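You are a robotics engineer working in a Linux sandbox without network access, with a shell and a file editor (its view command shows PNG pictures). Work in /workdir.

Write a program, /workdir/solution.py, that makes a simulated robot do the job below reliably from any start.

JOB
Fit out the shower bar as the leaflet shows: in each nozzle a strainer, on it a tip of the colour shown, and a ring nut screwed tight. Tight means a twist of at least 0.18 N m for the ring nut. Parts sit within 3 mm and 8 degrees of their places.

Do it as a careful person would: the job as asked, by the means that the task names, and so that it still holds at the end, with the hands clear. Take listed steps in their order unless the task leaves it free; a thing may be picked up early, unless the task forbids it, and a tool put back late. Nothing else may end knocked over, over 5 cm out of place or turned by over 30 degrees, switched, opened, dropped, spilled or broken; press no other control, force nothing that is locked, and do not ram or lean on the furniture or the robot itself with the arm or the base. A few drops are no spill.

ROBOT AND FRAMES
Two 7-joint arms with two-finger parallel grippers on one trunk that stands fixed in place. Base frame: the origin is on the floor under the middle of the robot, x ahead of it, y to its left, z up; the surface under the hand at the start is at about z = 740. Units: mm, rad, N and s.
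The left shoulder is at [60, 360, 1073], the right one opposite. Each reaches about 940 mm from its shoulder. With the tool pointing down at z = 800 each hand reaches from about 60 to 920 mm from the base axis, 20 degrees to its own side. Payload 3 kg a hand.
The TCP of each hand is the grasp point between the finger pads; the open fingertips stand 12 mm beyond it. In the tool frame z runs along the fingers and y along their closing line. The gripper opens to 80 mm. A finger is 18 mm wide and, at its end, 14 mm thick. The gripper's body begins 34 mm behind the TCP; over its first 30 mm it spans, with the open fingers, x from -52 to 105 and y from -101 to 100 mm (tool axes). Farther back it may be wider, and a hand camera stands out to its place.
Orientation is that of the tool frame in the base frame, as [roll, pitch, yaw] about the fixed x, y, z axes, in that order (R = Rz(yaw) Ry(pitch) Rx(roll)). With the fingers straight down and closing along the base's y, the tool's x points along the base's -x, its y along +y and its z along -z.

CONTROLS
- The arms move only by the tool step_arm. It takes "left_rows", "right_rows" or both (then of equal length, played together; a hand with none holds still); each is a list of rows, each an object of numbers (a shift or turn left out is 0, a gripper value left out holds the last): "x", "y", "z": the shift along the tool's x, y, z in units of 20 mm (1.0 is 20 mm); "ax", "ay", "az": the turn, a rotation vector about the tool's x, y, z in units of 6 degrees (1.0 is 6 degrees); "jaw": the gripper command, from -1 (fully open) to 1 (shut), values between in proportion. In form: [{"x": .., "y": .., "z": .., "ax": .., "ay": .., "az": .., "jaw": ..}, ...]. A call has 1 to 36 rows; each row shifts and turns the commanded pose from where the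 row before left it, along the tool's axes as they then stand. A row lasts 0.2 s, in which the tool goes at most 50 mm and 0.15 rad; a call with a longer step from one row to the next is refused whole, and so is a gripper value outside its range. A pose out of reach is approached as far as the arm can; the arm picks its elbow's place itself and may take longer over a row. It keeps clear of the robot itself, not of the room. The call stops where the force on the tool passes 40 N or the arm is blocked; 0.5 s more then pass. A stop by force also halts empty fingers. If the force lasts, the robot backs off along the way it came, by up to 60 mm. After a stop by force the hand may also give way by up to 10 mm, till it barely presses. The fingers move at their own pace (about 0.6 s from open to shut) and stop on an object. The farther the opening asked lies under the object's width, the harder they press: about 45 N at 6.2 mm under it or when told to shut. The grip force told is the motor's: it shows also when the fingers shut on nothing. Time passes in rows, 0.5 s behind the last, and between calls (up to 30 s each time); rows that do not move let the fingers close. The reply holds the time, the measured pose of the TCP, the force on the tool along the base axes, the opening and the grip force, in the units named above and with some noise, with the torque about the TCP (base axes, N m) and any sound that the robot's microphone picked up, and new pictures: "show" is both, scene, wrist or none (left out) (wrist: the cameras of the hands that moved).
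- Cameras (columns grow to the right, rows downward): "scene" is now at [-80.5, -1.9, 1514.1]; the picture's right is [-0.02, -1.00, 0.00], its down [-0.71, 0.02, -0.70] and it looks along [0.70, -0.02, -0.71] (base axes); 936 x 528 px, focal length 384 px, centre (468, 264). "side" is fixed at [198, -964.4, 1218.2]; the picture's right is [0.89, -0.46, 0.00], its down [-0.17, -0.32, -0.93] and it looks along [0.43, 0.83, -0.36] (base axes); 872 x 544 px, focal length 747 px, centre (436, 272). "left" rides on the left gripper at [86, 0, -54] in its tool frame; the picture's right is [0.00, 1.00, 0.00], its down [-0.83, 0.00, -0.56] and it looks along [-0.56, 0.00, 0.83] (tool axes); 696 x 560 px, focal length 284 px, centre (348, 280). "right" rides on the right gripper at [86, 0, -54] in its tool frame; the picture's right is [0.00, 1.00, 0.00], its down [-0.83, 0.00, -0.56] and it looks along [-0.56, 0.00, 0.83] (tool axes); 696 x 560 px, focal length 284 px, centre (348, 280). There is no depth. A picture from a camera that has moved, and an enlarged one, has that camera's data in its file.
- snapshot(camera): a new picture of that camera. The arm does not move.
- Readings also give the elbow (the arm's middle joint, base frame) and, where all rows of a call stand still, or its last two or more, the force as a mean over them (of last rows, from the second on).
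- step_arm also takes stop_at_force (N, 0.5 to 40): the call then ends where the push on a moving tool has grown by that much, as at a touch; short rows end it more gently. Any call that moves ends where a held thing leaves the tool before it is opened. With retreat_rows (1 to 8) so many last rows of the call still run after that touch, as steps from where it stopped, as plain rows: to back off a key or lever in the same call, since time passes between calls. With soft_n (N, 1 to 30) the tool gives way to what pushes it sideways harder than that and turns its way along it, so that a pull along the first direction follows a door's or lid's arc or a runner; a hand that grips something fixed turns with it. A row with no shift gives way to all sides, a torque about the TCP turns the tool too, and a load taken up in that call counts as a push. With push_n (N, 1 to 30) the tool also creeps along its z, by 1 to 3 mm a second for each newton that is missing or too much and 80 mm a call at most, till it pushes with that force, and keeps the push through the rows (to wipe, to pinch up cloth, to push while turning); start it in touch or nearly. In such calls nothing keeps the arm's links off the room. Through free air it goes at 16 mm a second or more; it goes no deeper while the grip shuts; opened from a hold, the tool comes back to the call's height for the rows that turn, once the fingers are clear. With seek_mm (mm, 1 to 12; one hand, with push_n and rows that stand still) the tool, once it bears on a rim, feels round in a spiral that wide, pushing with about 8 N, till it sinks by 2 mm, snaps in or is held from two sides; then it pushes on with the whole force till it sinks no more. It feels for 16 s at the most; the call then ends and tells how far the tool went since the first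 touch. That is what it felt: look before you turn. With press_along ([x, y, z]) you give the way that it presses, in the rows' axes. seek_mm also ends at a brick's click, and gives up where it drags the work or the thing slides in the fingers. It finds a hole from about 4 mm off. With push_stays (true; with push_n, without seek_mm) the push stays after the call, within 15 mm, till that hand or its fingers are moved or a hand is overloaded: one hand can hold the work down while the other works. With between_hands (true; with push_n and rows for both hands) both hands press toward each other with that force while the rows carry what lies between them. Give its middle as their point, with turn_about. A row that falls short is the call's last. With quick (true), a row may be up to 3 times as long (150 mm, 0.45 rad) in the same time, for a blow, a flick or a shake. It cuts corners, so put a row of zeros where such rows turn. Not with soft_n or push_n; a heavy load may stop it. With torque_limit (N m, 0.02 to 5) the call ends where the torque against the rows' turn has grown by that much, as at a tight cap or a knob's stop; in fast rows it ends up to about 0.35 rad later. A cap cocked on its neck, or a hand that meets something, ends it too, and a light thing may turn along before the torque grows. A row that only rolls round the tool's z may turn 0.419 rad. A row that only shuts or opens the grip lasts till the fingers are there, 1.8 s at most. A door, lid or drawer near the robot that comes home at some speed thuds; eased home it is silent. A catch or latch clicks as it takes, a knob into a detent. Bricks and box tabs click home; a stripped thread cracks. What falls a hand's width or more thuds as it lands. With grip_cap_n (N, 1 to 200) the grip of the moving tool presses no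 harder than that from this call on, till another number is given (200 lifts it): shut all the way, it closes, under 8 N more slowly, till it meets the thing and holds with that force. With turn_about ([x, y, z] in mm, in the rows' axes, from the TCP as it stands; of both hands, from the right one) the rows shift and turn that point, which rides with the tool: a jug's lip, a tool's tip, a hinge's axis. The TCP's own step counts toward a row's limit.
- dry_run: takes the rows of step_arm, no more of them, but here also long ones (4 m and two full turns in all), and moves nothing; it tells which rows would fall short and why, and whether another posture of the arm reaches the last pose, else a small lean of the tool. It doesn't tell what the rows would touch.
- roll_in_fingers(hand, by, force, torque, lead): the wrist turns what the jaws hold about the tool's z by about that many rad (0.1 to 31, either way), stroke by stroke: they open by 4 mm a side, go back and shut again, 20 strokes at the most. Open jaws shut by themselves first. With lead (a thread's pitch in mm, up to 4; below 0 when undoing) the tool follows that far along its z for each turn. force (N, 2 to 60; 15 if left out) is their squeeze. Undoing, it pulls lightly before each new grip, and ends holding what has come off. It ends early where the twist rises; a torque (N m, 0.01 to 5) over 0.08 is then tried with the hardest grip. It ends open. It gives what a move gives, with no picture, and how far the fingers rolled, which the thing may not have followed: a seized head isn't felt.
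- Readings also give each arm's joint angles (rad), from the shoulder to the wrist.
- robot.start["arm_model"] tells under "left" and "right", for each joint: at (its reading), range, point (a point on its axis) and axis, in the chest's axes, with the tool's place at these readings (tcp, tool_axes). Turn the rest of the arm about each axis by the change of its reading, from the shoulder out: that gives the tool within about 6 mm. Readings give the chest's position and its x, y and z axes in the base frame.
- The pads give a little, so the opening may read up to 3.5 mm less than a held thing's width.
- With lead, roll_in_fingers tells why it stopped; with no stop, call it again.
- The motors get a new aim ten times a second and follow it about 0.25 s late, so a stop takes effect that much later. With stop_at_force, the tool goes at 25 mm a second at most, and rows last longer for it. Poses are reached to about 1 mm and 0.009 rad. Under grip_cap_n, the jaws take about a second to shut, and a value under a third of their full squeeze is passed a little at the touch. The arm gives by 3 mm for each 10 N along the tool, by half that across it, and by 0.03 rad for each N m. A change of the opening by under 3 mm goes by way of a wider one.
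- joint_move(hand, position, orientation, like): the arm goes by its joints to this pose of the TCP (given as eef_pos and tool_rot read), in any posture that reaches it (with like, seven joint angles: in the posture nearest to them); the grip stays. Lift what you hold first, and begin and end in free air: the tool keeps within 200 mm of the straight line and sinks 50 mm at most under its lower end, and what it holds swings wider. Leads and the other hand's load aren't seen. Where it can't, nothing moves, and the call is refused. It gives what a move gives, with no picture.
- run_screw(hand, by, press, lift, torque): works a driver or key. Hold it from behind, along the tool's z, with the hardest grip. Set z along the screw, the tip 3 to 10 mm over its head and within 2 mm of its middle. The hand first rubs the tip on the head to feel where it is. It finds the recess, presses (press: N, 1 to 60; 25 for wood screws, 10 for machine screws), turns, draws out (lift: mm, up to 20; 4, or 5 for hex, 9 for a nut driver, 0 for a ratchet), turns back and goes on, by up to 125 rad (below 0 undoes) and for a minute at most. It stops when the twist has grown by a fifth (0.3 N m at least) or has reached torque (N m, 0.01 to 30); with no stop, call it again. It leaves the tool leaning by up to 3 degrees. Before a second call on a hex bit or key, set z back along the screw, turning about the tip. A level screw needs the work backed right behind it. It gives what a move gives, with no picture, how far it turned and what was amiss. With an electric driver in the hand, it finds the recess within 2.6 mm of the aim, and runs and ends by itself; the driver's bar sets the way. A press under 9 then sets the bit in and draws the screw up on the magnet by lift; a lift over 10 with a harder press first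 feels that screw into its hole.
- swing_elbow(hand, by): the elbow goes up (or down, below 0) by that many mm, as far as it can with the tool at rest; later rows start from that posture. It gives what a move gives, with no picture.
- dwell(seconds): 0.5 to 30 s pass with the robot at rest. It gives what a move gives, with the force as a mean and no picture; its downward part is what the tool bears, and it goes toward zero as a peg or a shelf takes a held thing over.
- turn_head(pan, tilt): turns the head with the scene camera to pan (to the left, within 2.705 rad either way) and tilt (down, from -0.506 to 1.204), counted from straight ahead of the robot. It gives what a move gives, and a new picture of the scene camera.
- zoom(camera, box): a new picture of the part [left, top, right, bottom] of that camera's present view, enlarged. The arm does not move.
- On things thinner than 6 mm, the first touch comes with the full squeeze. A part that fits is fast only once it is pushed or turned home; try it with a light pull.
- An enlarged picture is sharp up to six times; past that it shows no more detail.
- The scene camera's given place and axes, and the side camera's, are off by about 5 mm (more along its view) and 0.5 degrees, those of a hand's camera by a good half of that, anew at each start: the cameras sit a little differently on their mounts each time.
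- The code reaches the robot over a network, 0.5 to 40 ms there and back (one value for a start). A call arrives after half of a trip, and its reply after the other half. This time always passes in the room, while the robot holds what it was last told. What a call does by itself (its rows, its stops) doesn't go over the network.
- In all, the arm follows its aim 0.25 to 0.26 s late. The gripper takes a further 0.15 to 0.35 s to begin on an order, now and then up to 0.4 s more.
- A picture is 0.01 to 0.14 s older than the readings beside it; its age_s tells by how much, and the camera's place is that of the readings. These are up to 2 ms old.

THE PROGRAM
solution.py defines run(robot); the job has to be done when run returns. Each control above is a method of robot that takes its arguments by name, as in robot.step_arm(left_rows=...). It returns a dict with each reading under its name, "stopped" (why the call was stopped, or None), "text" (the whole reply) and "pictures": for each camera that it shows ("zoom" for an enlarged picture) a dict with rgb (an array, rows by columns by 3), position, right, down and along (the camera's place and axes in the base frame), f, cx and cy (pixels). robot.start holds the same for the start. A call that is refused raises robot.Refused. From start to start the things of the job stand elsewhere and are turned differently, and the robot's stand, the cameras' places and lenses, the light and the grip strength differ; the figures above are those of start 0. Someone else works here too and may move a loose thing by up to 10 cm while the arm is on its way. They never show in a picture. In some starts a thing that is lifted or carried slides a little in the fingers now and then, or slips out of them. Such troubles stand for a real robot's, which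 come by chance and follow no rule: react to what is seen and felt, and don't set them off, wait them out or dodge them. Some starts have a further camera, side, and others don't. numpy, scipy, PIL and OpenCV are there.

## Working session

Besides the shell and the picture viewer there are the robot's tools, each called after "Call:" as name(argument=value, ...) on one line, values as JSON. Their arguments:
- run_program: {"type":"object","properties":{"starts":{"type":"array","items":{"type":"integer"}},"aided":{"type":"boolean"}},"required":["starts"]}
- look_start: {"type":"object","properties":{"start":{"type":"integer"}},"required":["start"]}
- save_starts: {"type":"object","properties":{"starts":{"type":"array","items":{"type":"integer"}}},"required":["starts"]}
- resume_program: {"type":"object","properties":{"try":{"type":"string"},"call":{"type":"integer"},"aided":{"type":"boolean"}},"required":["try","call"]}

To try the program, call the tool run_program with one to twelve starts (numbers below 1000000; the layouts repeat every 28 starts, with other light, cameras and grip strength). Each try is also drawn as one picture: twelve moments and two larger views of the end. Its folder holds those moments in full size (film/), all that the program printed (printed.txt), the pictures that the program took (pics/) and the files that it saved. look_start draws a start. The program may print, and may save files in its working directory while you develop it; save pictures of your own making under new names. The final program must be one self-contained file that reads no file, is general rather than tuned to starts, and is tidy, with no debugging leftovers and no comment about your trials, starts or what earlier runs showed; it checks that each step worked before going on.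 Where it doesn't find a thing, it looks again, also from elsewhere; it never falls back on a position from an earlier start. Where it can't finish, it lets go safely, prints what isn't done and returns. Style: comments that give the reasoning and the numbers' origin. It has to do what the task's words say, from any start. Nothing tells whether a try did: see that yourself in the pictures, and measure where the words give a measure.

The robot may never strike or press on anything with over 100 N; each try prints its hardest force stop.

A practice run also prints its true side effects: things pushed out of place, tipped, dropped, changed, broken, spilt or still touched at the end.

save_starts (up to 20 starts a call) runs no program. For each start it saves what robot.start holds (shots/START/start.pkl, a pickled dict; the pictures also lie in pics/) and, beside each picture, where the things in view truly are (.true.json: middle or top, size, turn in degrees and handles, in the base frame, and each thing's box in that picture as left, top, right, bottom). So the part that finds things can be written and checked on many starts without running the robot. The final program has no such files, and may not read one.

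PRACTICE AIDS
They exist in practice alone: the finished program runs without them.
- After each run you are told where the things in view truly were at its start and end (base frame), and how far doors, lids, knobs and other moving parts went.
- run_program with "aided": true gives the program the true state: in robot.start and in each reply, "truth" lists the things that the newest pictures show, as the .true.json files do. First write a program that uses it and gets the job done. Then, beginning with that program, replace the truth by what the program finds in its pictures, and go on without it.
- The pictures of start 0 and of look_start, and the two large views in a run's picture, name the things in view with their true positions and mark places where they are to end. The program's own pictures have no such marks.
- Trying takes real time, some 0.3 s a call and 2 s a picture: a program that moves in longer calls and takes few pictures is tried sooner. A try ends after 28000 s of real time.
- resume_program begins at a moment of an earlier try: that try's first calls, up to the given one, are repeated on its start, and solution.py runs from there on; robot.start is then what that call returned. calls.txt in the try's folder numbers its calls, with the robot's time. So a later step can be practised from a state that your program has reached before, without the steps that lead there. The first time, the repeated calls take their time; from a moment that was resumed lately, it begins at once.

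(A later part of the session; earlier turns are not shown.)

View /workdir/tmp/v.jpg

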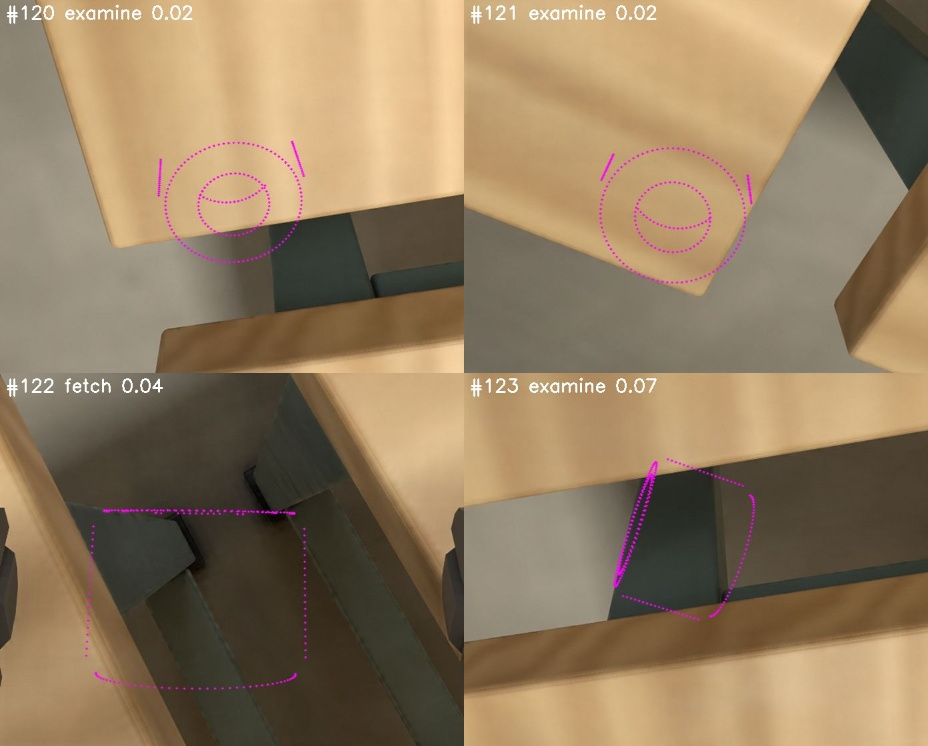

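```bash
cd /workdir && ls && wc -l src/*.py && ls shots | tr '\n' ' ' && ls runs | tail -5
```

```text
exp
lib0.py
old
pics
runs
shots
solution.py
src
start0
tmp
tools
   80 src/10_base.py
  115 src/15_parts.py
  270 src/20_vision.py
  287 src/30_arm.py
  237 src/40_bench.py
  192 src/50_moves.py
  284 src/60_plan.py
  491 src/70_job.py
 1956 total
0 1 10 11 12 13 140007 1408 2 280000 280001 28004 2805 3 4 420011 5 560002 56009 6 7 700006 8 840003 9 999890 029_start35
029_start40
029_start62
029_start65
029_start69
```

```bash
cd /workdir && cat src/10_base.py src/15_parts.py
```

```text
"""Fit out the shower bar: in each of its five nozzles a strainer, on that a tip, and a ring nut.

Everything is found with the two hand cameras. Wide pictures give the bar, the leaflet, the holder
and the loose parts by their colours. Enlarged ones give a part's pose to a few tenths of a mm, by
laying the edges of its known shape on them. The nozzles' rims, seen from several sides, serve to
set the cameras true.

The job then goes step by step in the leaflet's order, each step planned from what has been seen
last. A part is looked at before it is gripped, again in the fingers, and once more on its nozzle.
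One that has been moved or has fallen is looked for, stood up if need be, and fitted afresh. A nut
counts as tight when it is down, has borne the twist, and is seen to have turned past its seat.
"""

import math
from contextlib import suppress
from dataclasses import dataclass
from functools import cache, partial
from itertools import product

import cv2
import numpy as np
from scipy.ndimage import map_coordinates
from scipy.optimize import least_squares, minimize
from scipy.spatial.transform import Rotation

# ---------------------------------------------------------------------------------------------
# Geometry (mm and rad, base frame)
# ---------------------------------------------------------------------------------------------

DEG = math.pi / 180
UP = np.array([0.0, 0.0, 1.0])
LEVEL = np.array([1.0, 1.0, 0.0])        # drops the height from a vector
BENCH_Z = 740.0


def length(v):
    return float(np.linalg.norm(v))


def unit(v):
    return v / (length(v) + 1e-9)


def turn(rotvec):
    return Rotation.from_rotvec(rotvec).as_matrix()


def rotvec(matrix):
    return Rotation.from_matrix(matrix).as_rotvec()


def wrap(angle, middle=0.0):
    return middle + (angle - middle + math.pi) % (2 * math.pi) - math.pi


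def heading(angle):
    return np.array([math.cos(angle), math.sin(angle), 0.0])


def at_height(point, z):
    return np.array([point[0], point[1], z], float)


def tool_axes(yaw, lean):
    """Tool frame with a level closing line. At yaw 0 the hand's camera is on the robot's side;
    lean 0 is fingers down, and more lowers the camera's side."""
    ahead, closing = heading(yaw), heading(yaw + math.pi / 2)
    along = math.sin(lean) * ahead - math.cos(lean) * UP
    return np.stack([-math.cos(lean) * ahead - math.sin(lean) * UP, closing, along], 1)


def frame_along(axis):
    """Some frame whose z is the axis."""
    x = np.cross([0.0, 1.0, 0.0] if abs(axis[1]) < 0.9 else [1.0, 0.0, 0.0], axis)
    x /= length(x)
    return np.stack([x, np.cross(axis, x), axis], 1)


def shortfall(value, wanted):
    return max(0.0, wanted - value)


# ---------------------------------------------------------------------------------------------
# The things of the job. Sizes were measured in enlarged hand camera pictures from several sides.
# ---------------------------------------------------------------------------------------------

class Shape:
    """A turned part, given by (radius, height over its foot) pairs.

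    section goes round the cut face, rings are the edges that show crisply, flanks are the walls
    whose outline shows (the pads hold it by the last), and lumps are the convex pieces that carry
    the part's colour.
    """

    CELL = 0.1

    def __init__(self, section, rings, flanks=(), lumps=()):
        self.rings, self.flanks, self.lumps = rings, flanks, lumps
        self.section = np.array(section, float)
        self.radius, self.height = self.section.max(0)
        # The cut face as a picture, mirrored about the axis and a shade thin, so that the
        # part's own skin does not count as hiding an edge.
        solid = np.zeros((600, 600), np.uint8)
        for side in (-1, 1):
            cv2.fillPoly(solid, [self._cells(self.section * [side, 1])], 1)
        self._solid = cv2.erode(solid, np.ones((5, 5), np.uint8))

    def _cells(self, pairs):
        return np.clip(np.round(pairs / self.CELL) + [300, 100], 0, 599).astype(np.int32)

    def edges(self, eye, above):
        """Points and tangents of the edges seen from the eye, all in the part's own frame."""
        points, tangents = [], []
        for r, z in self.rings:
            a = np.linspace(0, 2 * math.pi, int(5 * r) + 8, endpoint=False)
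            points.append(np.stack([r * np.cos(a), r * np.sin(a), np.full_like(a, z)], 1))
            tangents.append(np.stack([-np.sin(a), np.cos(a), 0 * a], 1))
        for (r0, z0), (r1, z1) in self.flanks:
            cosine = (r0 + (r1 - r0) / (z1 - z0) * (eye[2] - z0)) / (length(eye[:2]) + 1e-6)
            for side in (-1, 1) if abs(cosine) < 1 else ():
                out = heading(math.atan2(eye[1], eye[0]) + side * math.acos(cosine))
                line = np.linspace(r0 * out + z0 * UP, r1 * out + z1 * UP, int(z1 - z0))[1:-1]
                points.append(line)
                tangents.append(np.tile((r1 - r0) / (z1 - z0) * out + UP, (len(line), 1)))
        points, tangents = np.concatenate(points), np.concatenate(tangents)
        rays = (eye - points) / np.linalg.norm(eye - points, axis=1, keepdims=True)
        walk = points[:, None] + rays[:, None] * np.geomspace(0.6, 45, 24)[:, None]
        cells = self._cells(np.stack([np.hypot(walk[..., 0], walk[..., 1]), walk[..., 2]], -1))
        seen = ~self._solid[cells[..., 1], cells[..., 0]].any(1) & (points[:, 2] >= above)
        return points[seen], tangents[seen]


NOZZLE = Shape(section=[(9.52, -9), (13, -9), (13, -1.1), (11.92, 0), (9.52, 0)],
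               rings=[(9.52, 0), (11.92, 0)])
STRAINER = Shape(
    section=[(0, 0), (7, 0), (7.9, 1), (7.9, 23), (10.9, 23), (10.9, 30.8), (10.2, 31.4), (4.4, 31.4), (4.4, 35.4),
             (3.7, 36.3), (0, 36.3)],
    rings=[(7.7, 1.2), (10.9, 22.8), (10.85, 30.8), (3.7, 36.3)],
    flanks=[((7.9, 1), (7.9, 23)), ((10.9, 23), (10.9, 31))],
    lumps=[[(10.9, 23), (10.9, 31)], [(4.4, 31), (4.2, 36)]])
TIP = Shape(
    section=[(5, 0), (11, 0), (11, 4), (8, 4), (8, 18), (6.4, 22), (2.5, 22), (2.5, 6), (5, 6)],
    rings=[(5, 0), (11, 0), (11, 4), (6.4, 22), (2.5, 22)],
    flanks=[((8, 4), (8, 18))],
    lumps=[[(11, 0), (11, 4)], [(8, 4), (8, 18), (6.4, 22)]])
NUT = Shape(
    section=[(13.3, 0), (16.5, 0), (17.6, 1.5), (17.6, 24), (16.5, 25.6), (8.6, 25.6), (8.6, 22), (13.3, 22)],
    rings=[(13.3, 0), (16.5, 0), (16.5, 25.6), (8.6, 25.6)],
    flanks=[((18.2, 1.5), (18.2, 24))],
    lumps=[[(16.5, 0), (18.2, 1.5), (18.2, 24), (16.5, 25.6)]])
SHAPE = {'green': STRAINER, 'red': TIP, 'yellow': TIP, 'blue': TIP, 'black': NUT}


@dataclass(eq=False)
class Part:
    colour: str
    foot: np.ndarray
    axis: np.ndarray                     # from the foot to the top
    doubt: float = 0.5                   # how far off the place may be, mm

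    @property
    def shape(self):
        return SHAPE.get(self.colour, NOZZLE)

    @property
    def middle(self):
        return self.foot + self.axis * self.shape.height / 2

    @property
    def core(self):
        """Middle of what carries the colour: a strainer has it on its collar only."""
        return self.foot + self.axis * 28 if self.shape is STRAINER else self.middle

    @property
    def tilt(self):
        return math.acos(np.clip(self.axis[2], -1, 1))

    @property
    def lowest(self):
        return self.hoops(self.shape.section)[:, 2].min()

    def hoops(self, pairs, n=24):
        """Points round the part at these (radius, height) pairs."""
        a = np.linspace(0, 2 * math.pi, n, endpoint=False)
        local = [np.stack([r * np.cos(a), r * np.sin(a), np.full(n, z)], 1) for r, z in pairs]
        return self.foot + np.concatenate(local) @ frame_along(self.axis).T

    def moved(self, shift=0.0, rotation=np.eye(3), pivot=0.0):
        return Part(self.colour, pivot + shift + rotation @ (self.foot - pivot), rotation @ self.axis)

    def copy(self):
        return self.moved()

    def take_pose(self, other):
        self.foot, self.axis, self.doubt = other.foot, other.axis, other.doubt
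```

```bash
cd /workdir && cat src/20_vision.py src/30_arm.py
```

```text
# ---------------------------------------------------------------------------------------------
# Pictures
# ---------------------------------------------------------------------------------------------

class Camera:
    """A pinhole camera. Pixel (0, 0) spans 0..1, so its middle is at 0.5."""

    def __init__(self, origin, axes, f, centre):
        self.origin, self.axes, self.f, self.centre = origin, axes, f, centre

    def remounted(self, mount):
        """The camera shifted (mm) and turned (rad) in its own axes."""
        return Camera(self.origin + self.axes @ mount[:3], self.axes @ turn(mount[3:]), self.f, self.centre)

    def depth(self, points):
        return (points - self.origin) @ self.axes[:, 2]

    def scale(self, point):
        """Pixels to the mm at that point."""
        return self.f / max(self.depth(point), 1.0)

    def project(self, points):
        d = (points - self.origin) @ self.axes
        return self.centre + self.f * d[..., :2] / np.maximum(d[..., 2:], 1.0)

    def ray(self, pixel):
        d = self.axes @ np.append((pixel - self.centre) / self.f, 1.0)
        return d / length(d)

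    def on_level(self, pixel, z):
        d = self.ray(pixel)
        return self.origin + d * (z - self.origin[2]) / min(d[2], -1e-3)


def sample(image, pixels):
    at = [pixels[..., 1] - 0.5, pixels[..., 0] - 0.5]
    return np.stack([map_coordinates(layer, at, order=1) for layer in cv2.split(image)], -1)


def pixels_of(mask):
    return np.argwhere(mask)[:, ::-1] + 0.5


def tint_of(rgb):
    log = np.log(cv2.GaussianBlur(rgb.astype(np.float32), (0, 0), 0.8) + 8)
    return np.dstack([log[..., 0] - log[..., 1], log[..., 2] - log[..., 1], log[..., 1]])


class View:
    """A picture with its camera.

    Colours are judged as log(R/G), log(B/G) and log G less the same for the bench's wood, which
    takes out colour cast and exposure. `hidden` marks where the hand is in the way.
    """

    def __init__(self, rgb, camera, wood):
        self.rgb, self.camera = rgb, camera
        self.size = np.array(rgb.shape[1::-1])
        self.tint = tint_of(rgb) - wood
        self.hidden = self.cover([])
        self.hand_tcp = self.hand_axes = None
        self._edges = None

    def shows(self, points, margin=2):
        pixels = self.camera.project(points)
        return ((pixels >= margin) & (pixels < self.size - margin)).all(-1) & (self.camera.depth(points) > 5)

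    def cover(self, lumps):
        """The pixels covered by convex lumps, each given by points on it."""
        mask = np.zeros(self.rgb.shape[:2], np.uint8)
        for points in lumps:
            pixels = self.camera.project(points[self.camera.depth(points) > 3]) - 0.5
            if len(pixels) > 2:
                hull = cv2.convexHull(np.round(np.clip(pixels, -2e4, 2e4) * 8).astype(np.int32))
                cv2.fillConvexPoly(mask, hull, 1, shift=3)
        return mask > 0

    def outline(self, part):
        return self.cover([part.hoops(lump) for lump in part.shape.lumps])

    def mask(self, colour):
        """The limits lie about halfway between the wood and each colour."""
        red, blue, light = cv2.split(self.tint)
        if colour == 'green':
            return (red < -0.4) & (blue < 0.25)
        if colour == 'red':
            return red > 0.45
        if colour == 'blue':
            return (red < -0.3) & (blue > 0.55)
        if colour == 'yellow':
            return (blue < -0.4) & (abs(red) < 0.35)
        if colour == 'black':
            return (light - 2 * blue < -1.15) & (light < -0.35) & (abs(red + 0.1) < 0.3) & (blue < 0.55)
        return (blue > 0.16) & (light > -0.2) & (abs(red + 0.15) < 0.25)     # pale paper or plastic

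    def patches(self, colour, blind):
        """The connected patches of a colour, each made convex: a nut's top often looks grey."""
        mask = (self.mask(colour) & ~blind).astype(np.uint8)
        if colour == 'black':            # thin dark seams and rims are not nuts
            mask = cv2.morphologyEx(mask, cv2.MORPH_OPEN, np.ones((3, 3), np.uint8))
        for contour in cv2.findContours(mask, cv2.RETR_EXTERNAL, cv2.CHAIN_APPROX_SIMPLE)[0]:
            if cv2.contourArea(contour) > 20:
                yield cv2.fillConvexPoly(np.zeros_like(mask), cv2.convexHull(contour), 1) > 0

    def edges(self, scale):
        """Gradient products xx, xy, yy: sharp, and levelled off and widened for a coarse search."""
        if self._edges is None:
            sigma = max(0.8, 0.12 * scale)
            image = cv2.GaussianBlur(self.rgb.astype(np.float32), (0, 0), sigma)
            light = cv2.GaussianBlur(image, (0, 0), 4 * sigma) + 10
            # Scaled so that a step by a given share of the light reads as about that share.
            gy, gx = (g * 2.5 * sigma / light for g in np.gradient(image, axis=(0, 1)))
            sharp = np.dstack([(gx * gx).sum(-1), (gx * gy).sum(-1), (gy * gy).sum(-1)])
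            self._edges = sharp, cv2.GaussianBlur(levelled(sharp), (0, 0), 0.25 * scale)
        return self._edges


def levelled(products):
    """Keeps the glints on the pipe from outvoting the faint edges of a dark part."""
    return products / (products[..., :1] + products[..., 2:] + 0.12 ** 2)


def tangents_and_normals(pixels, next_pixels):
    along = next_pixels - pixels
    along /= np.linalg.norm(along, axis=1, keepdims=True) + 1e-9
    return along, along[:, ::-1] * [1, -1]


def across(products, normals):
    """Squared gradient along the normals."""
    x, y = normals[..., 0], normals[..., 1]
    return products[..., 0] * x * x + 2 * products[..., 1] * x * y + products[..., 2] * y * y


@dataclass
class Marks:
    """Where the edges of a part were found in one view."""
    points: np.ndarray                   # on the part as it was supposed to lie
    normals: np.ndarray
    pixels: np.ndarray
    weights: np.ndarray
    scale: float
    support: float                       # near 0 on bare wood, 0.4 to 0.9 on the part

    def misfit(self, camera, points):
        """Distances across the edges. A stray edge counts less from 0.15 mm on, and as errors
        along one edge hang together, the whole view weighs like 16 points good to 0.15 mm."""
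        mm = ((camera.project(points) - self.pixels) * self.normals).sum(1) / self.scale
        share = self.weights / (self.weights.sum() + 1e-6)
        return np.sign(mm) * np.sqrt(np.log1p((mm / 0.15) ** 2) * 16 * share)


def find_marks(view, part, span, roam=0.0, above=-1.0):
    """Slide the part's edges over the picture by up to `roam` mm to where they agree best with
    it, then look for the strongest edge within `span` mm across each."""
    frame = frame_along(part.axis)
    points, tangents = part.shape.edges((view.camera.origin - part.foot) @ frame, above)
    points, tangents = part.foot + points @ frame.T, tangents @ frame.T
    scale = view.camera.scale(part.middle)
    pixels = view.camera.project(points)
    along, normals = tangents_and_normals(pixels, view.camera.project(points + 0.1 * tangents))
    sharp, wide = view.edges(scale)

    ticks = np.arange(-roam, roam + 0.01, 0.4) * scale
    shifts = np.stack(np.meshgrid(ticks, ticks), -1).reshape(-1, 1, 2)
    cells = np.clip(pixels + shifts, 0, view.size - 1).astype(int)
    products = wide[cells[..., 1], cells[..., 0]]
    votes = (across(products, normals) - across(products, along)).sum(1) / max(len(points), 1)
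    pixels = pixels + shifts[votes.argmax()]

    steps = np.linspace(-span, span, 25)
    trail = pixels[:, None] + normals[:, None] * (steps * scale)[:, None]
    strength = np.sqrt(np.maximum(across(sample(sharp, trail), normals[:, None]), 0))
    peak, rows = strength.argmax(1), np.arange(len(points))
    weights = np.minimum(strength[rows, peak], 0.3) * (peak > 0) * (peak < len(steps) - 1)
    return Marks(points, normals, trail[rows, peak], weights, scale, float(votes.max()))


def fit_part(views, guess, slack, roam, frame=np.eye(3), pivot=None, above=-1.0):
    """The pose that puts the part's edges on those in the views, and how well they support it.

    slack holds how far the guess may be off: three shifts (mm) and three turns (rad, about the
    pivot) in the axes of the frame. Edges lower on the part than `above` are taken as hidden.
    """
    pivot = guess.middle if pivot is None else pivot
    slack = np.asarray(slack, float)

    def motion(q):
        return frame @ (q * slack)[:3], turn(frame @ (q * slack)[3:])

    def misfit(q):
        shift, rotation = motion(q)
        return np.concatenate([q] + [m.misfit(view.camera, pivot + shift + arms @ rotation.T)
                                     for view, m, arms in seen])

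    q = np.zeros(6)
    for span, reach in ((0.9, roam), (0.7, 0.0), (0.45, 0.0)):
        shift, rotation = motion(q)
        marks = [find_marks(view, guess.moved(shift, rotation, pivot), span, reach, above) for view in views]
        seen = [(view, m, (m.points - pivot - shift) @ rotation) for view, m in zip(views, marks)]
        q = least_squares(misfit, q, max_nfev=25).x
    part = guess.moved(*motion(q), pivot)
    return part, float(np.mean([find_marks(view, part, 0.3, 0.0, above).support for view in views]))


def rib_angle(view, nut):
    """How an upright nut is turned, to about a degree, as far as its twelve like ribs tell that.
    Their wavy outline is tried at each angle, along the near side of the foot and round the top."""
    products = levelled(view.edges(view.camera.scale(nut.middle))[0])
    x, y, _ = view.camera.origin - nut.foot
    around = math.atan2(y, x) + np.append(np.arange(-70, 70, 2), np.arange(-140, 140, 2)) * DEG
    heights = np.repeat([0.7, 23.6], [70, 140])

    def outline(at, angle):
        r = 17.7 + 0.63 * np.cos(12 * (at - angle))
        return view.camera.project(nut.foot + np.stack([r * np.cos(at), r * np.sin(at), heights], 1))

    def support(angle):
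        pixels = outline(around, angle)
        along, normals = tangents_and_normals(pixels, outline(around + 0.002, angle))
        found = sample(products, pixels)
        return (across(found, normals) - across(found, along)).sum()

    return max(np.arange(30) * DEG, key=support)


COMPASS = np.array([heading(a)[:2] for a in np.arange(24) * 15 * DEG])


def extent(pixels):
    """How far a convex outline reaches in each of 24 directions."""
    return (pixels @ COMPASS.T).max(0)


def outline_misfit(view, patch_extent, part):
    """By how many mm the part, posed so, would stand out from its patch, in each direction."""
    pixels = view.camera.project(part.hoops(sum(part.shape.lumps, [])))
    return (extent(pixels) - patch_extent) / view.camera.scale(part.core)


def any_pose(views, patches, colour):
    """The pose of a part that may lie any way, from its patches in two views.

    The outline gives a few likely poses, each as good as its twin turned end for end. The edges
    sharpen them and tell the twins apart, and so does the bench, which no part can sink into.
    """
    # The point nearest to both rays through the patches' middles.
    aside = [np.eye(3) - np.outer(ray, ray)
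             for ray in (view.camera.ray(pixels_of(patch).mean(0)) for view, patch in zip(views, patches))]
    core = np.linalg.solve(sum(aside), sum(a @ view.camera.origin for a, view in zip(aside, views)))
    extents = [extent(pixels_of(patch)) for patch in patches]

    def posed(q, axis):
        part = Part(colour, core + q[:3], turn(frame_along(axis)[:, :2] @ q[3:] / 15) @ axis)
        return part.moved(part.foot - part.core)

    def misfit(q, axis):
        return np.concatenate([outline_misfit(view, e, posed(q, axis)) for view, e in zip(views, extents)])

    likely = []
    for axis in [UP, -UP] + [heading(a) for a in np.arange(8) * 45 * DEG]:
        fit = least_squares(misfit, np.zeros(5), args=(axis,), loss='cauchy', f_scale=0.6, max_nfev=25)
        part = posed(fit.x, axis)
        for twin in (part, Part(colour, 2 * part.core - part.foot, -part.axis)):
            if all(twin.axis @ other.axis < math.cos(6 * DEG) for other in likely):
                likely.append(twin)
    fits = [fit_part(views, part, (2, 2, 2, 0.1, 0.1, 0.1), 2.4) for part in likely]
    return max(((part, support * (part.lowest > BENCH_Z - 4)) for part, support in fits), key=lambda fit: fit[1])


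# ---------------------------------------------------------------------------------------------
# The arms
# ---------------------------------------------------------------------------------------------

CAMERA_PLACE = np.array([86.0, 0.0, -54.0])


def swept(outline, y0, y1, spacing=2.0):
    """Points on a line through (x, z) corners of the tool frame, swept from y0 to y1."""
    line = np.concatenate([np.linspace(a, b, math.ceil(math.dist(a, b) / spacing) + 1)
                           for a, b in zip(outline, outline[1:])])
    return np.array([(x, y, z) for y in np.linspace(y0, y1, math.ceil(abs(y1 - y0) / (2.5 * spacing)) + 1)
                     for x, z in line])


# The hand's underside, from the robot's description, pictures of its profile and touches on the bar.
HAND_BODY = np.concatenate([
    swept([(-27, -105), (-19, -60), (-17.5, -37), (-15, -34.5), (15, -34.5), (17.5, -37), (19, -60), (27, -105)], -101, 101),
    swept([(-52, -84), (-52, -45), (-20, -45)], -18, 18),                                       # plug
    swept([(28, -87), (77, -66)], -6, 6),                                                       # stalk
    swept([(73, -63), (95, -50), (110, -71), (90, -86)], -14, 14),                              # camera
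    swept([(-46, -250), (-46, -110), (46, -110), (46, -250)], -96, 96, 12)])                    # wrist


def fingers(opening, spacing=2.0, margin=0.0):
    """Each finger in three steps: 18 x 14 mm at its end, and cranked outwards above the pad."""
    steps = ((9.0, 14, 12, -8), (9.5, 19, -8, -15), (10.5, 25, -15, -35))     # half width, thickness, from z, to z
    return [swept([(-x - margin, z1), (-x - margin, z0 + margin), (x + margin, z0 + margin), (x + margin, z1)],
                  side * (opening / 2 - margin), side * (opening / 2 + y + margin), spacing)
            for x, y, z0, z1 in steps for side in (-1, 1)]


@cache
def hand_skin(opening):
    return np.concatenate([HAND_BODY] + fingers(opening))


def clearance(pose, skin, blocks):
    """The gap between the hand and the nearest block, as far as it is under 16 mm."""
    points, gap = pose.carry(skin), 16.0
    for block in blocks:
        # Every 29th point is enough to tell a block that is far off.
        if block.clearance(points[::29]) < gap + 30:
            near = points if block.slope else points[points[:, 2] < block.top + block.dome + max(gap, 0)]
            gap = min(gap, block.clearance(near)) if len(near) else gap
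    return gap


@dataclass
class Pose:
    tcp: np.ndarray
    yaw: float = 0.0
    lean: float = 0.0

    @property
    def axes(self):
        return tool_axes(self.yaw, self.lean)

    def shifted(self, shift):
        return Pose(self.tcp + shift, self.yaw, self.lean)

    def carry(self, points):
        """From the tool frame to the base frame."""
        return self.tcp + points @ self.axes.T

    def steps_to(self, other, pace):
        """Poses on the straight way to the other, `pace` mm and 0.13 rad apart at most."""
        shift, yaw, lean = other.tcp - self.tcp, other.yaw - self.yaw, other.lean - self.lean
        count = max(1, math.ceil(max(length(shift) / pace, math.hypot(yaw, lean) / 0.13)))
        return [Pose(self.tcp + s * shift, self.yaw + s * yaw, self.lean + s * lean)
                for s in np.arange(1, count + 1) / count]


class Arm:
    """One arm with its gripper and its camera."""

    def __init__(self, robot, side):
        self.robot, self.side = robot, side
        self.sign = 1 if side == 'left' else -1
        self.shoulder = np.array([60.0, 360.0 * self.sign, 1073.0])
        self.mount = np.zeros(6)         # how the camera really sits, see Crew.calibrate
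        self.offset = np.zeros(3)        # from this arm's figures to the frame both arms share
        self.wood = np.zeros(3)
        self.wall_y = 520.0              # as near as it can be, till the bar tells where it is
        picture = robot.start['pictures'][side]
        told = self.told_camera(picture)
        # The pose readings and the camera's told place differ by a steady mm or two.
        self.bias = np.zeros(3)
        self.note(robot.start)
        self.bias = told.origin - self.tcp - self.axes @ CAMERA_PLACE
        self.lens = Camera(CAMERA_PLACE, self.axes.T @ told.axes, told.f, told.centre)
        self.size = np.array(picture['rgb'].shape[1::-1])
        self.forget_aim()

    # --- readings ---

    def note(self, reply):
        self.reply = reply
        self.axes = Rotation.from_euler('xyz', reply[self.side + '_tool_rot']).as_matrix()
        self.opening = reply[self.side + '_gripper_width']
        self.force = np.array(reply[self.side + '_wrist_force'])
        self.moment = np.array(reply[self.side + '_moment'])

    @property
    def tcp(self):
        return self.reply[self.side + '_eef_pos'] + self.bias + self.offset

    @property
    def pose(self):
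        yaw = wrap(math.atan2(-self.axes[0, 1], self.axes[1, 1]), self.middle_yaw(self.tcp))
        return Pose(self.tcp, yaw, math.atan2(self.axes[:, 2] @ heading(yaw), -self.axes[2, 2]))

    def forget_aim(self):
        """Rows count from the commanded pose. After a stop that is the measured one."""
        self.aim_tcp, self.aim_axes = self.tcp - self.offset, self.axes

    # --- reach ---

    def azimuth(self, point):
        return math.atan2(point[1] - self.shoulder[1], point[0] - self.shoulder[0])

    def middle_yaw(self, point):
        """The last joint turns 164 degrees each way from here, by the arm model's ranges."""
        return self.azimuth(point) - self.sign * 45 * DEG

    def posture(self, pose):
        """The arm at this pose with its elbow on top: the places of elbow and wrist from the shoulder,
        the sine of the wrist's downward bend, and the last joint's angle from its middle.

        By the arm model the upper arm is 327 mm long and the forearm 393, with its axis 12 degrees
        steeper. From the wrist a crank goes 88 mm on to the tool's axis, 207 mm over the TCP.
        """
        axes = pose.axes
        span = pose.tcp - 207 * axes[:, 2] - self.shoulder
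        crank = unit(unit(span * LEVEL) @ axes[:, :2])
        for _ in range(3):               # crank and forearm set each other's direction
            wrist = span - 88 * axes[:, :2] @ crank
            ahead, reach = unit(wrist * LEVEL), length(wrist)
            pitch = (math.asin(wrist[2] / reach) - 12 * DEG
                     - math.acos(min(1.0, (393 ** 2 - 327 ** 2 + reach ** 2) / (2 * 393 * reach))))
            bend = axes[:, 2] @ (math.sin(pitch) * ahead - math.cos(pitch) * UP)
            if bend < 0:
                break
            crank = unit(0.2 * crank + (math.cos(pitch) * ahead + math.sin(pitch) * UP) @ axes[:, :2])
        elbow = wrist - 393 * (math.cos(pitch + 12 * DEG) * ahead + math.sin(pitch + 12 * DEG) * UP)
        roll = wrap(-math.atan2(crank[1], -crank[0]), pose.yaw - self.azimuth(pose.tcp)) + self.sign * 45 * DEG
        return elbow, wrist, bend, roll

    def spare_reach(self, pose):
        """How far the pose is from the arm's limits, in mm or what counts as such. A wrist that is
        nearly straight makes the elbow swing wide; the elbow's housing stands out by 90 mm."""
        elbow, wrist, bend, roll = self.posture(pose)
        return min(719 - length(wrist), length(wrist) - 280, 200 * (bend - 0.1), (164 - abs(roll) / DEG) / 1.6,
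                   self.wall_y - self.shoulder[1] - elbow[1] - 130)

    # --- moving ---

    def rows(self, frames):
        """Rows that take the commanded pose through these (tcp, axes)."""
        rows, tcp, axes = [], self.aim_tcp + self.offset, self.aim_axes
        for next_tcp, next_axes in frames:
            step = np.append(axes.T @ (next_tcp - tcp) / 20, rotvec(axes.T @ next_axes) / (6 * DEG))
            rows.append(dict(zip(('x', 'y', 'z', 'ax', 'ay', 'az'), np.round(step, 5).tolist())))
            tcp, axes = next_tcp, next_axes
        return rows

    def play(self, frames, opening=None, **options):
        """Run through the frames, a row each. Returns why the robot stopped, or None."""
        for first in range(0, len(frames), 36):
            batch = frames[first:first + 36]
            rows = self.rows(batch)
            if opening is not None:
                rows[0]['jaw'] = 1 - opening / 40
            self.note(self.robot.step_arm(**{self.side + '_rows': rows}, **options))
            self.aim_tcp, self.aim_axes = batch[-1][0] - self.offset, batch[-1][1]
            if self.reply['stopped']:
                self.forget_aim()
                return self.reply['stopped']
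        return None

    def follow(self, poses, pace=40.0, **options):
        """Straight legs through the poses. A row's rest at each keeps the arm from cutting the
        corner, and two at the end let it come to rest for a picture."""
        # Long turns and stops of the other arm shift the commanded pose unseen, while the measured
        # one is off by a mm: halfway between the two is the best guess.
        self.aim_tcp = (self.aim_tcp + self.tcp - self.offset) / 2
        self.aim_axes = turn(rotvec(self.axes @ self.aim_axes.T) / 2) @ self.aim_axes
        steps = []
        for start, end in zip([self.pose] + poses, poses):
            if length(end.tcp - start.tcp) + 100 * length(rotvec(end.axes @ start.axes.T)) > 2:
                steps += start.steps_to(end, pace) + [end]
        frames, stop = [(step.tcp, step.axes) for step in steps + poses[-1:]], None
        while frames and not stop:       # in pieces, as the elbow may wander by 30 mm a row
            count = max(2, min(int(self.raise_elbow() / 30), 14))
            stop, frames = self.play(frames[:count], **options), frames[count:]
        return stop

    def slide(self, shift, pace, **options):
        """A straight move from the commanded pose, which keeps what settle has made up for."""
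        count = max(1, math.ceil(length(shift) / pace))
        start = self.aim_tcp + self.offset
        return self.play([(start + shift * (k + 1) / count, self.aim_axes) for k in range(count)], **options)

    def settle(self, pose):
        """The arm comes to rest in steps of about 1 mm and 0.009 rad: go to the nearest."""
        for _ in range(5):
            shift, spin = pose.tcp - self.tcp, rotvec(pose.axes @ self.axes.T)
            shift = np.where(abs(shift) > [0.55, 0.55, 1.2], np.round(shift), 0)
            spin = np.where(abs(spin) > 0.0065, spin, 0)
            if not (shift.any() or spin.any()) or length(shift) > 20 or length(spin) > 0.1:
                return
            if self.play([(self.aim_tcp + self.offset + shift, turn(spin) @ self.aim_axes)]):
                return

    def twist(self, angle, pace=0.14, sink=0.0, **options):
        """Turn about the vertical through the TCP (anticlockwise from above) and sink meanwhile."""
        count = max(1, math.ceil(abs(angle) / pace))
        tcp, axes = self.aim_tcp + self.offset, self.aim_axes
        return self.play([(tcp - s * sink * UP, turn(s * angle * UP) @ axes)
                          for s in np.arange(1, count + 1) / count], **options)

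    def raise_elbow(self):
        """Left to itself the elbow wanders sideways, towards the wall or a joint's limit. Returns
        the room that it then has."""
        def room():
            return self.wall_y - self.reply[self.side + '_elbow'][1] - 100

        left = np.cross(UP, unit(self.posture(self.pose)[1] * LEVEL))
        if not -100 < (self.reply[self.side + '_elbow'] - self.shoulder) @ left < np.clip(room() - 70, 25, 100):
            self.note(self.robot.swing_elbow(hand=self.side, by=200))
            self.forget_aim()
        return room()

    @property
    def shoulder_twist(self):
        return abs(self.reply[self.side + '_joint angles'][2])

    def untwist(self):
        """While the upper arm passes the vertical, the first and third joints may wind up against
        each other, and the first then soon meets its limit. With the upper arm upright they
        unwind without anything else moving much."""
        joints = list(self.reply[self.side + '_joint angles'])
        like = [joints[0] + joints[2], 0.0, 0.0] + joints[3:]
        with suppress(self.robot.Refused):       # then nothing has moved, and the arm works on as it is
            self.note(self.robot.joint_move(hand=self.side, position=list(self.reply[self.side + '_eef_pos']),
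                                            orientation=list(self.reply[self.side + '_tool_rot']), like=like))
            self.forget_aim()

    def grip(self, opening, squeeze=200):
        self.slide(np.zeros(3), 1, opening=opening, grip_cap_n=squeeze)

    # --- looking ---

    def told_camera(self, picture):
        axes = np.stack([picture['right'], picture['down'], picture['along']], 1)
        return Camera(picture['position'] + self.offset, axes, float(picture['f']),
                      np.array([picture['cx'], picture['cy']], float))

    def camera_at(self, tcp, axes):
        lens = self.lens
        return Camera(tcp + axes @ lens.origin, axes @ lens.axes, lens.f, lens.centre).remounted(self.mount)

    def view(self, picture, opening):
        told = self.told_camera(picture)
        view = View(picture['rgb'], told.remounted(self.mount), self.wood)
        view.hand_axes = told.axes @ self.lens.axes.T
        view.hand_tcp = told.origin - view.hand_axes @ CAMERA_PLACE
        lumps = fingers(opening, 50, 2.0) + [swept([(-21, -44), (-21, -35), (21, -35), (21, -44)], -101, 101, 50)]
        view.hidden = view.cover([view.hand_tcp + lump @ view.hand_axes.T for lump in lumps])
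        return view

    def snapshot(self):
        return self.robot.snapshot(camera=self.side)['pictures'][self.side]

    def zoom(self, point, radius):
        """An enlarged picture of all within `radius` of the point, six times at most."""
        camera = self.camera_at(self.tcp, self.axes)
        share = np.clip(2 * radius * camera.scale(point) / self.size[1], 1 / 6, 1)
        half = self.size * share / 2
        middle = np.clip(camera.project(point), half, self.size - half)
        box = np.round(np.append(middle - half, middle + half)).astype(int).tolist()
        return self.robot.zoom(camera=self.side, box=box)['pictures']['zoom']

    def look(self, point=None, radius=None):
        return self.view(self.snapshot() if point is None else self.zoom(point, radius), self.opening)
```

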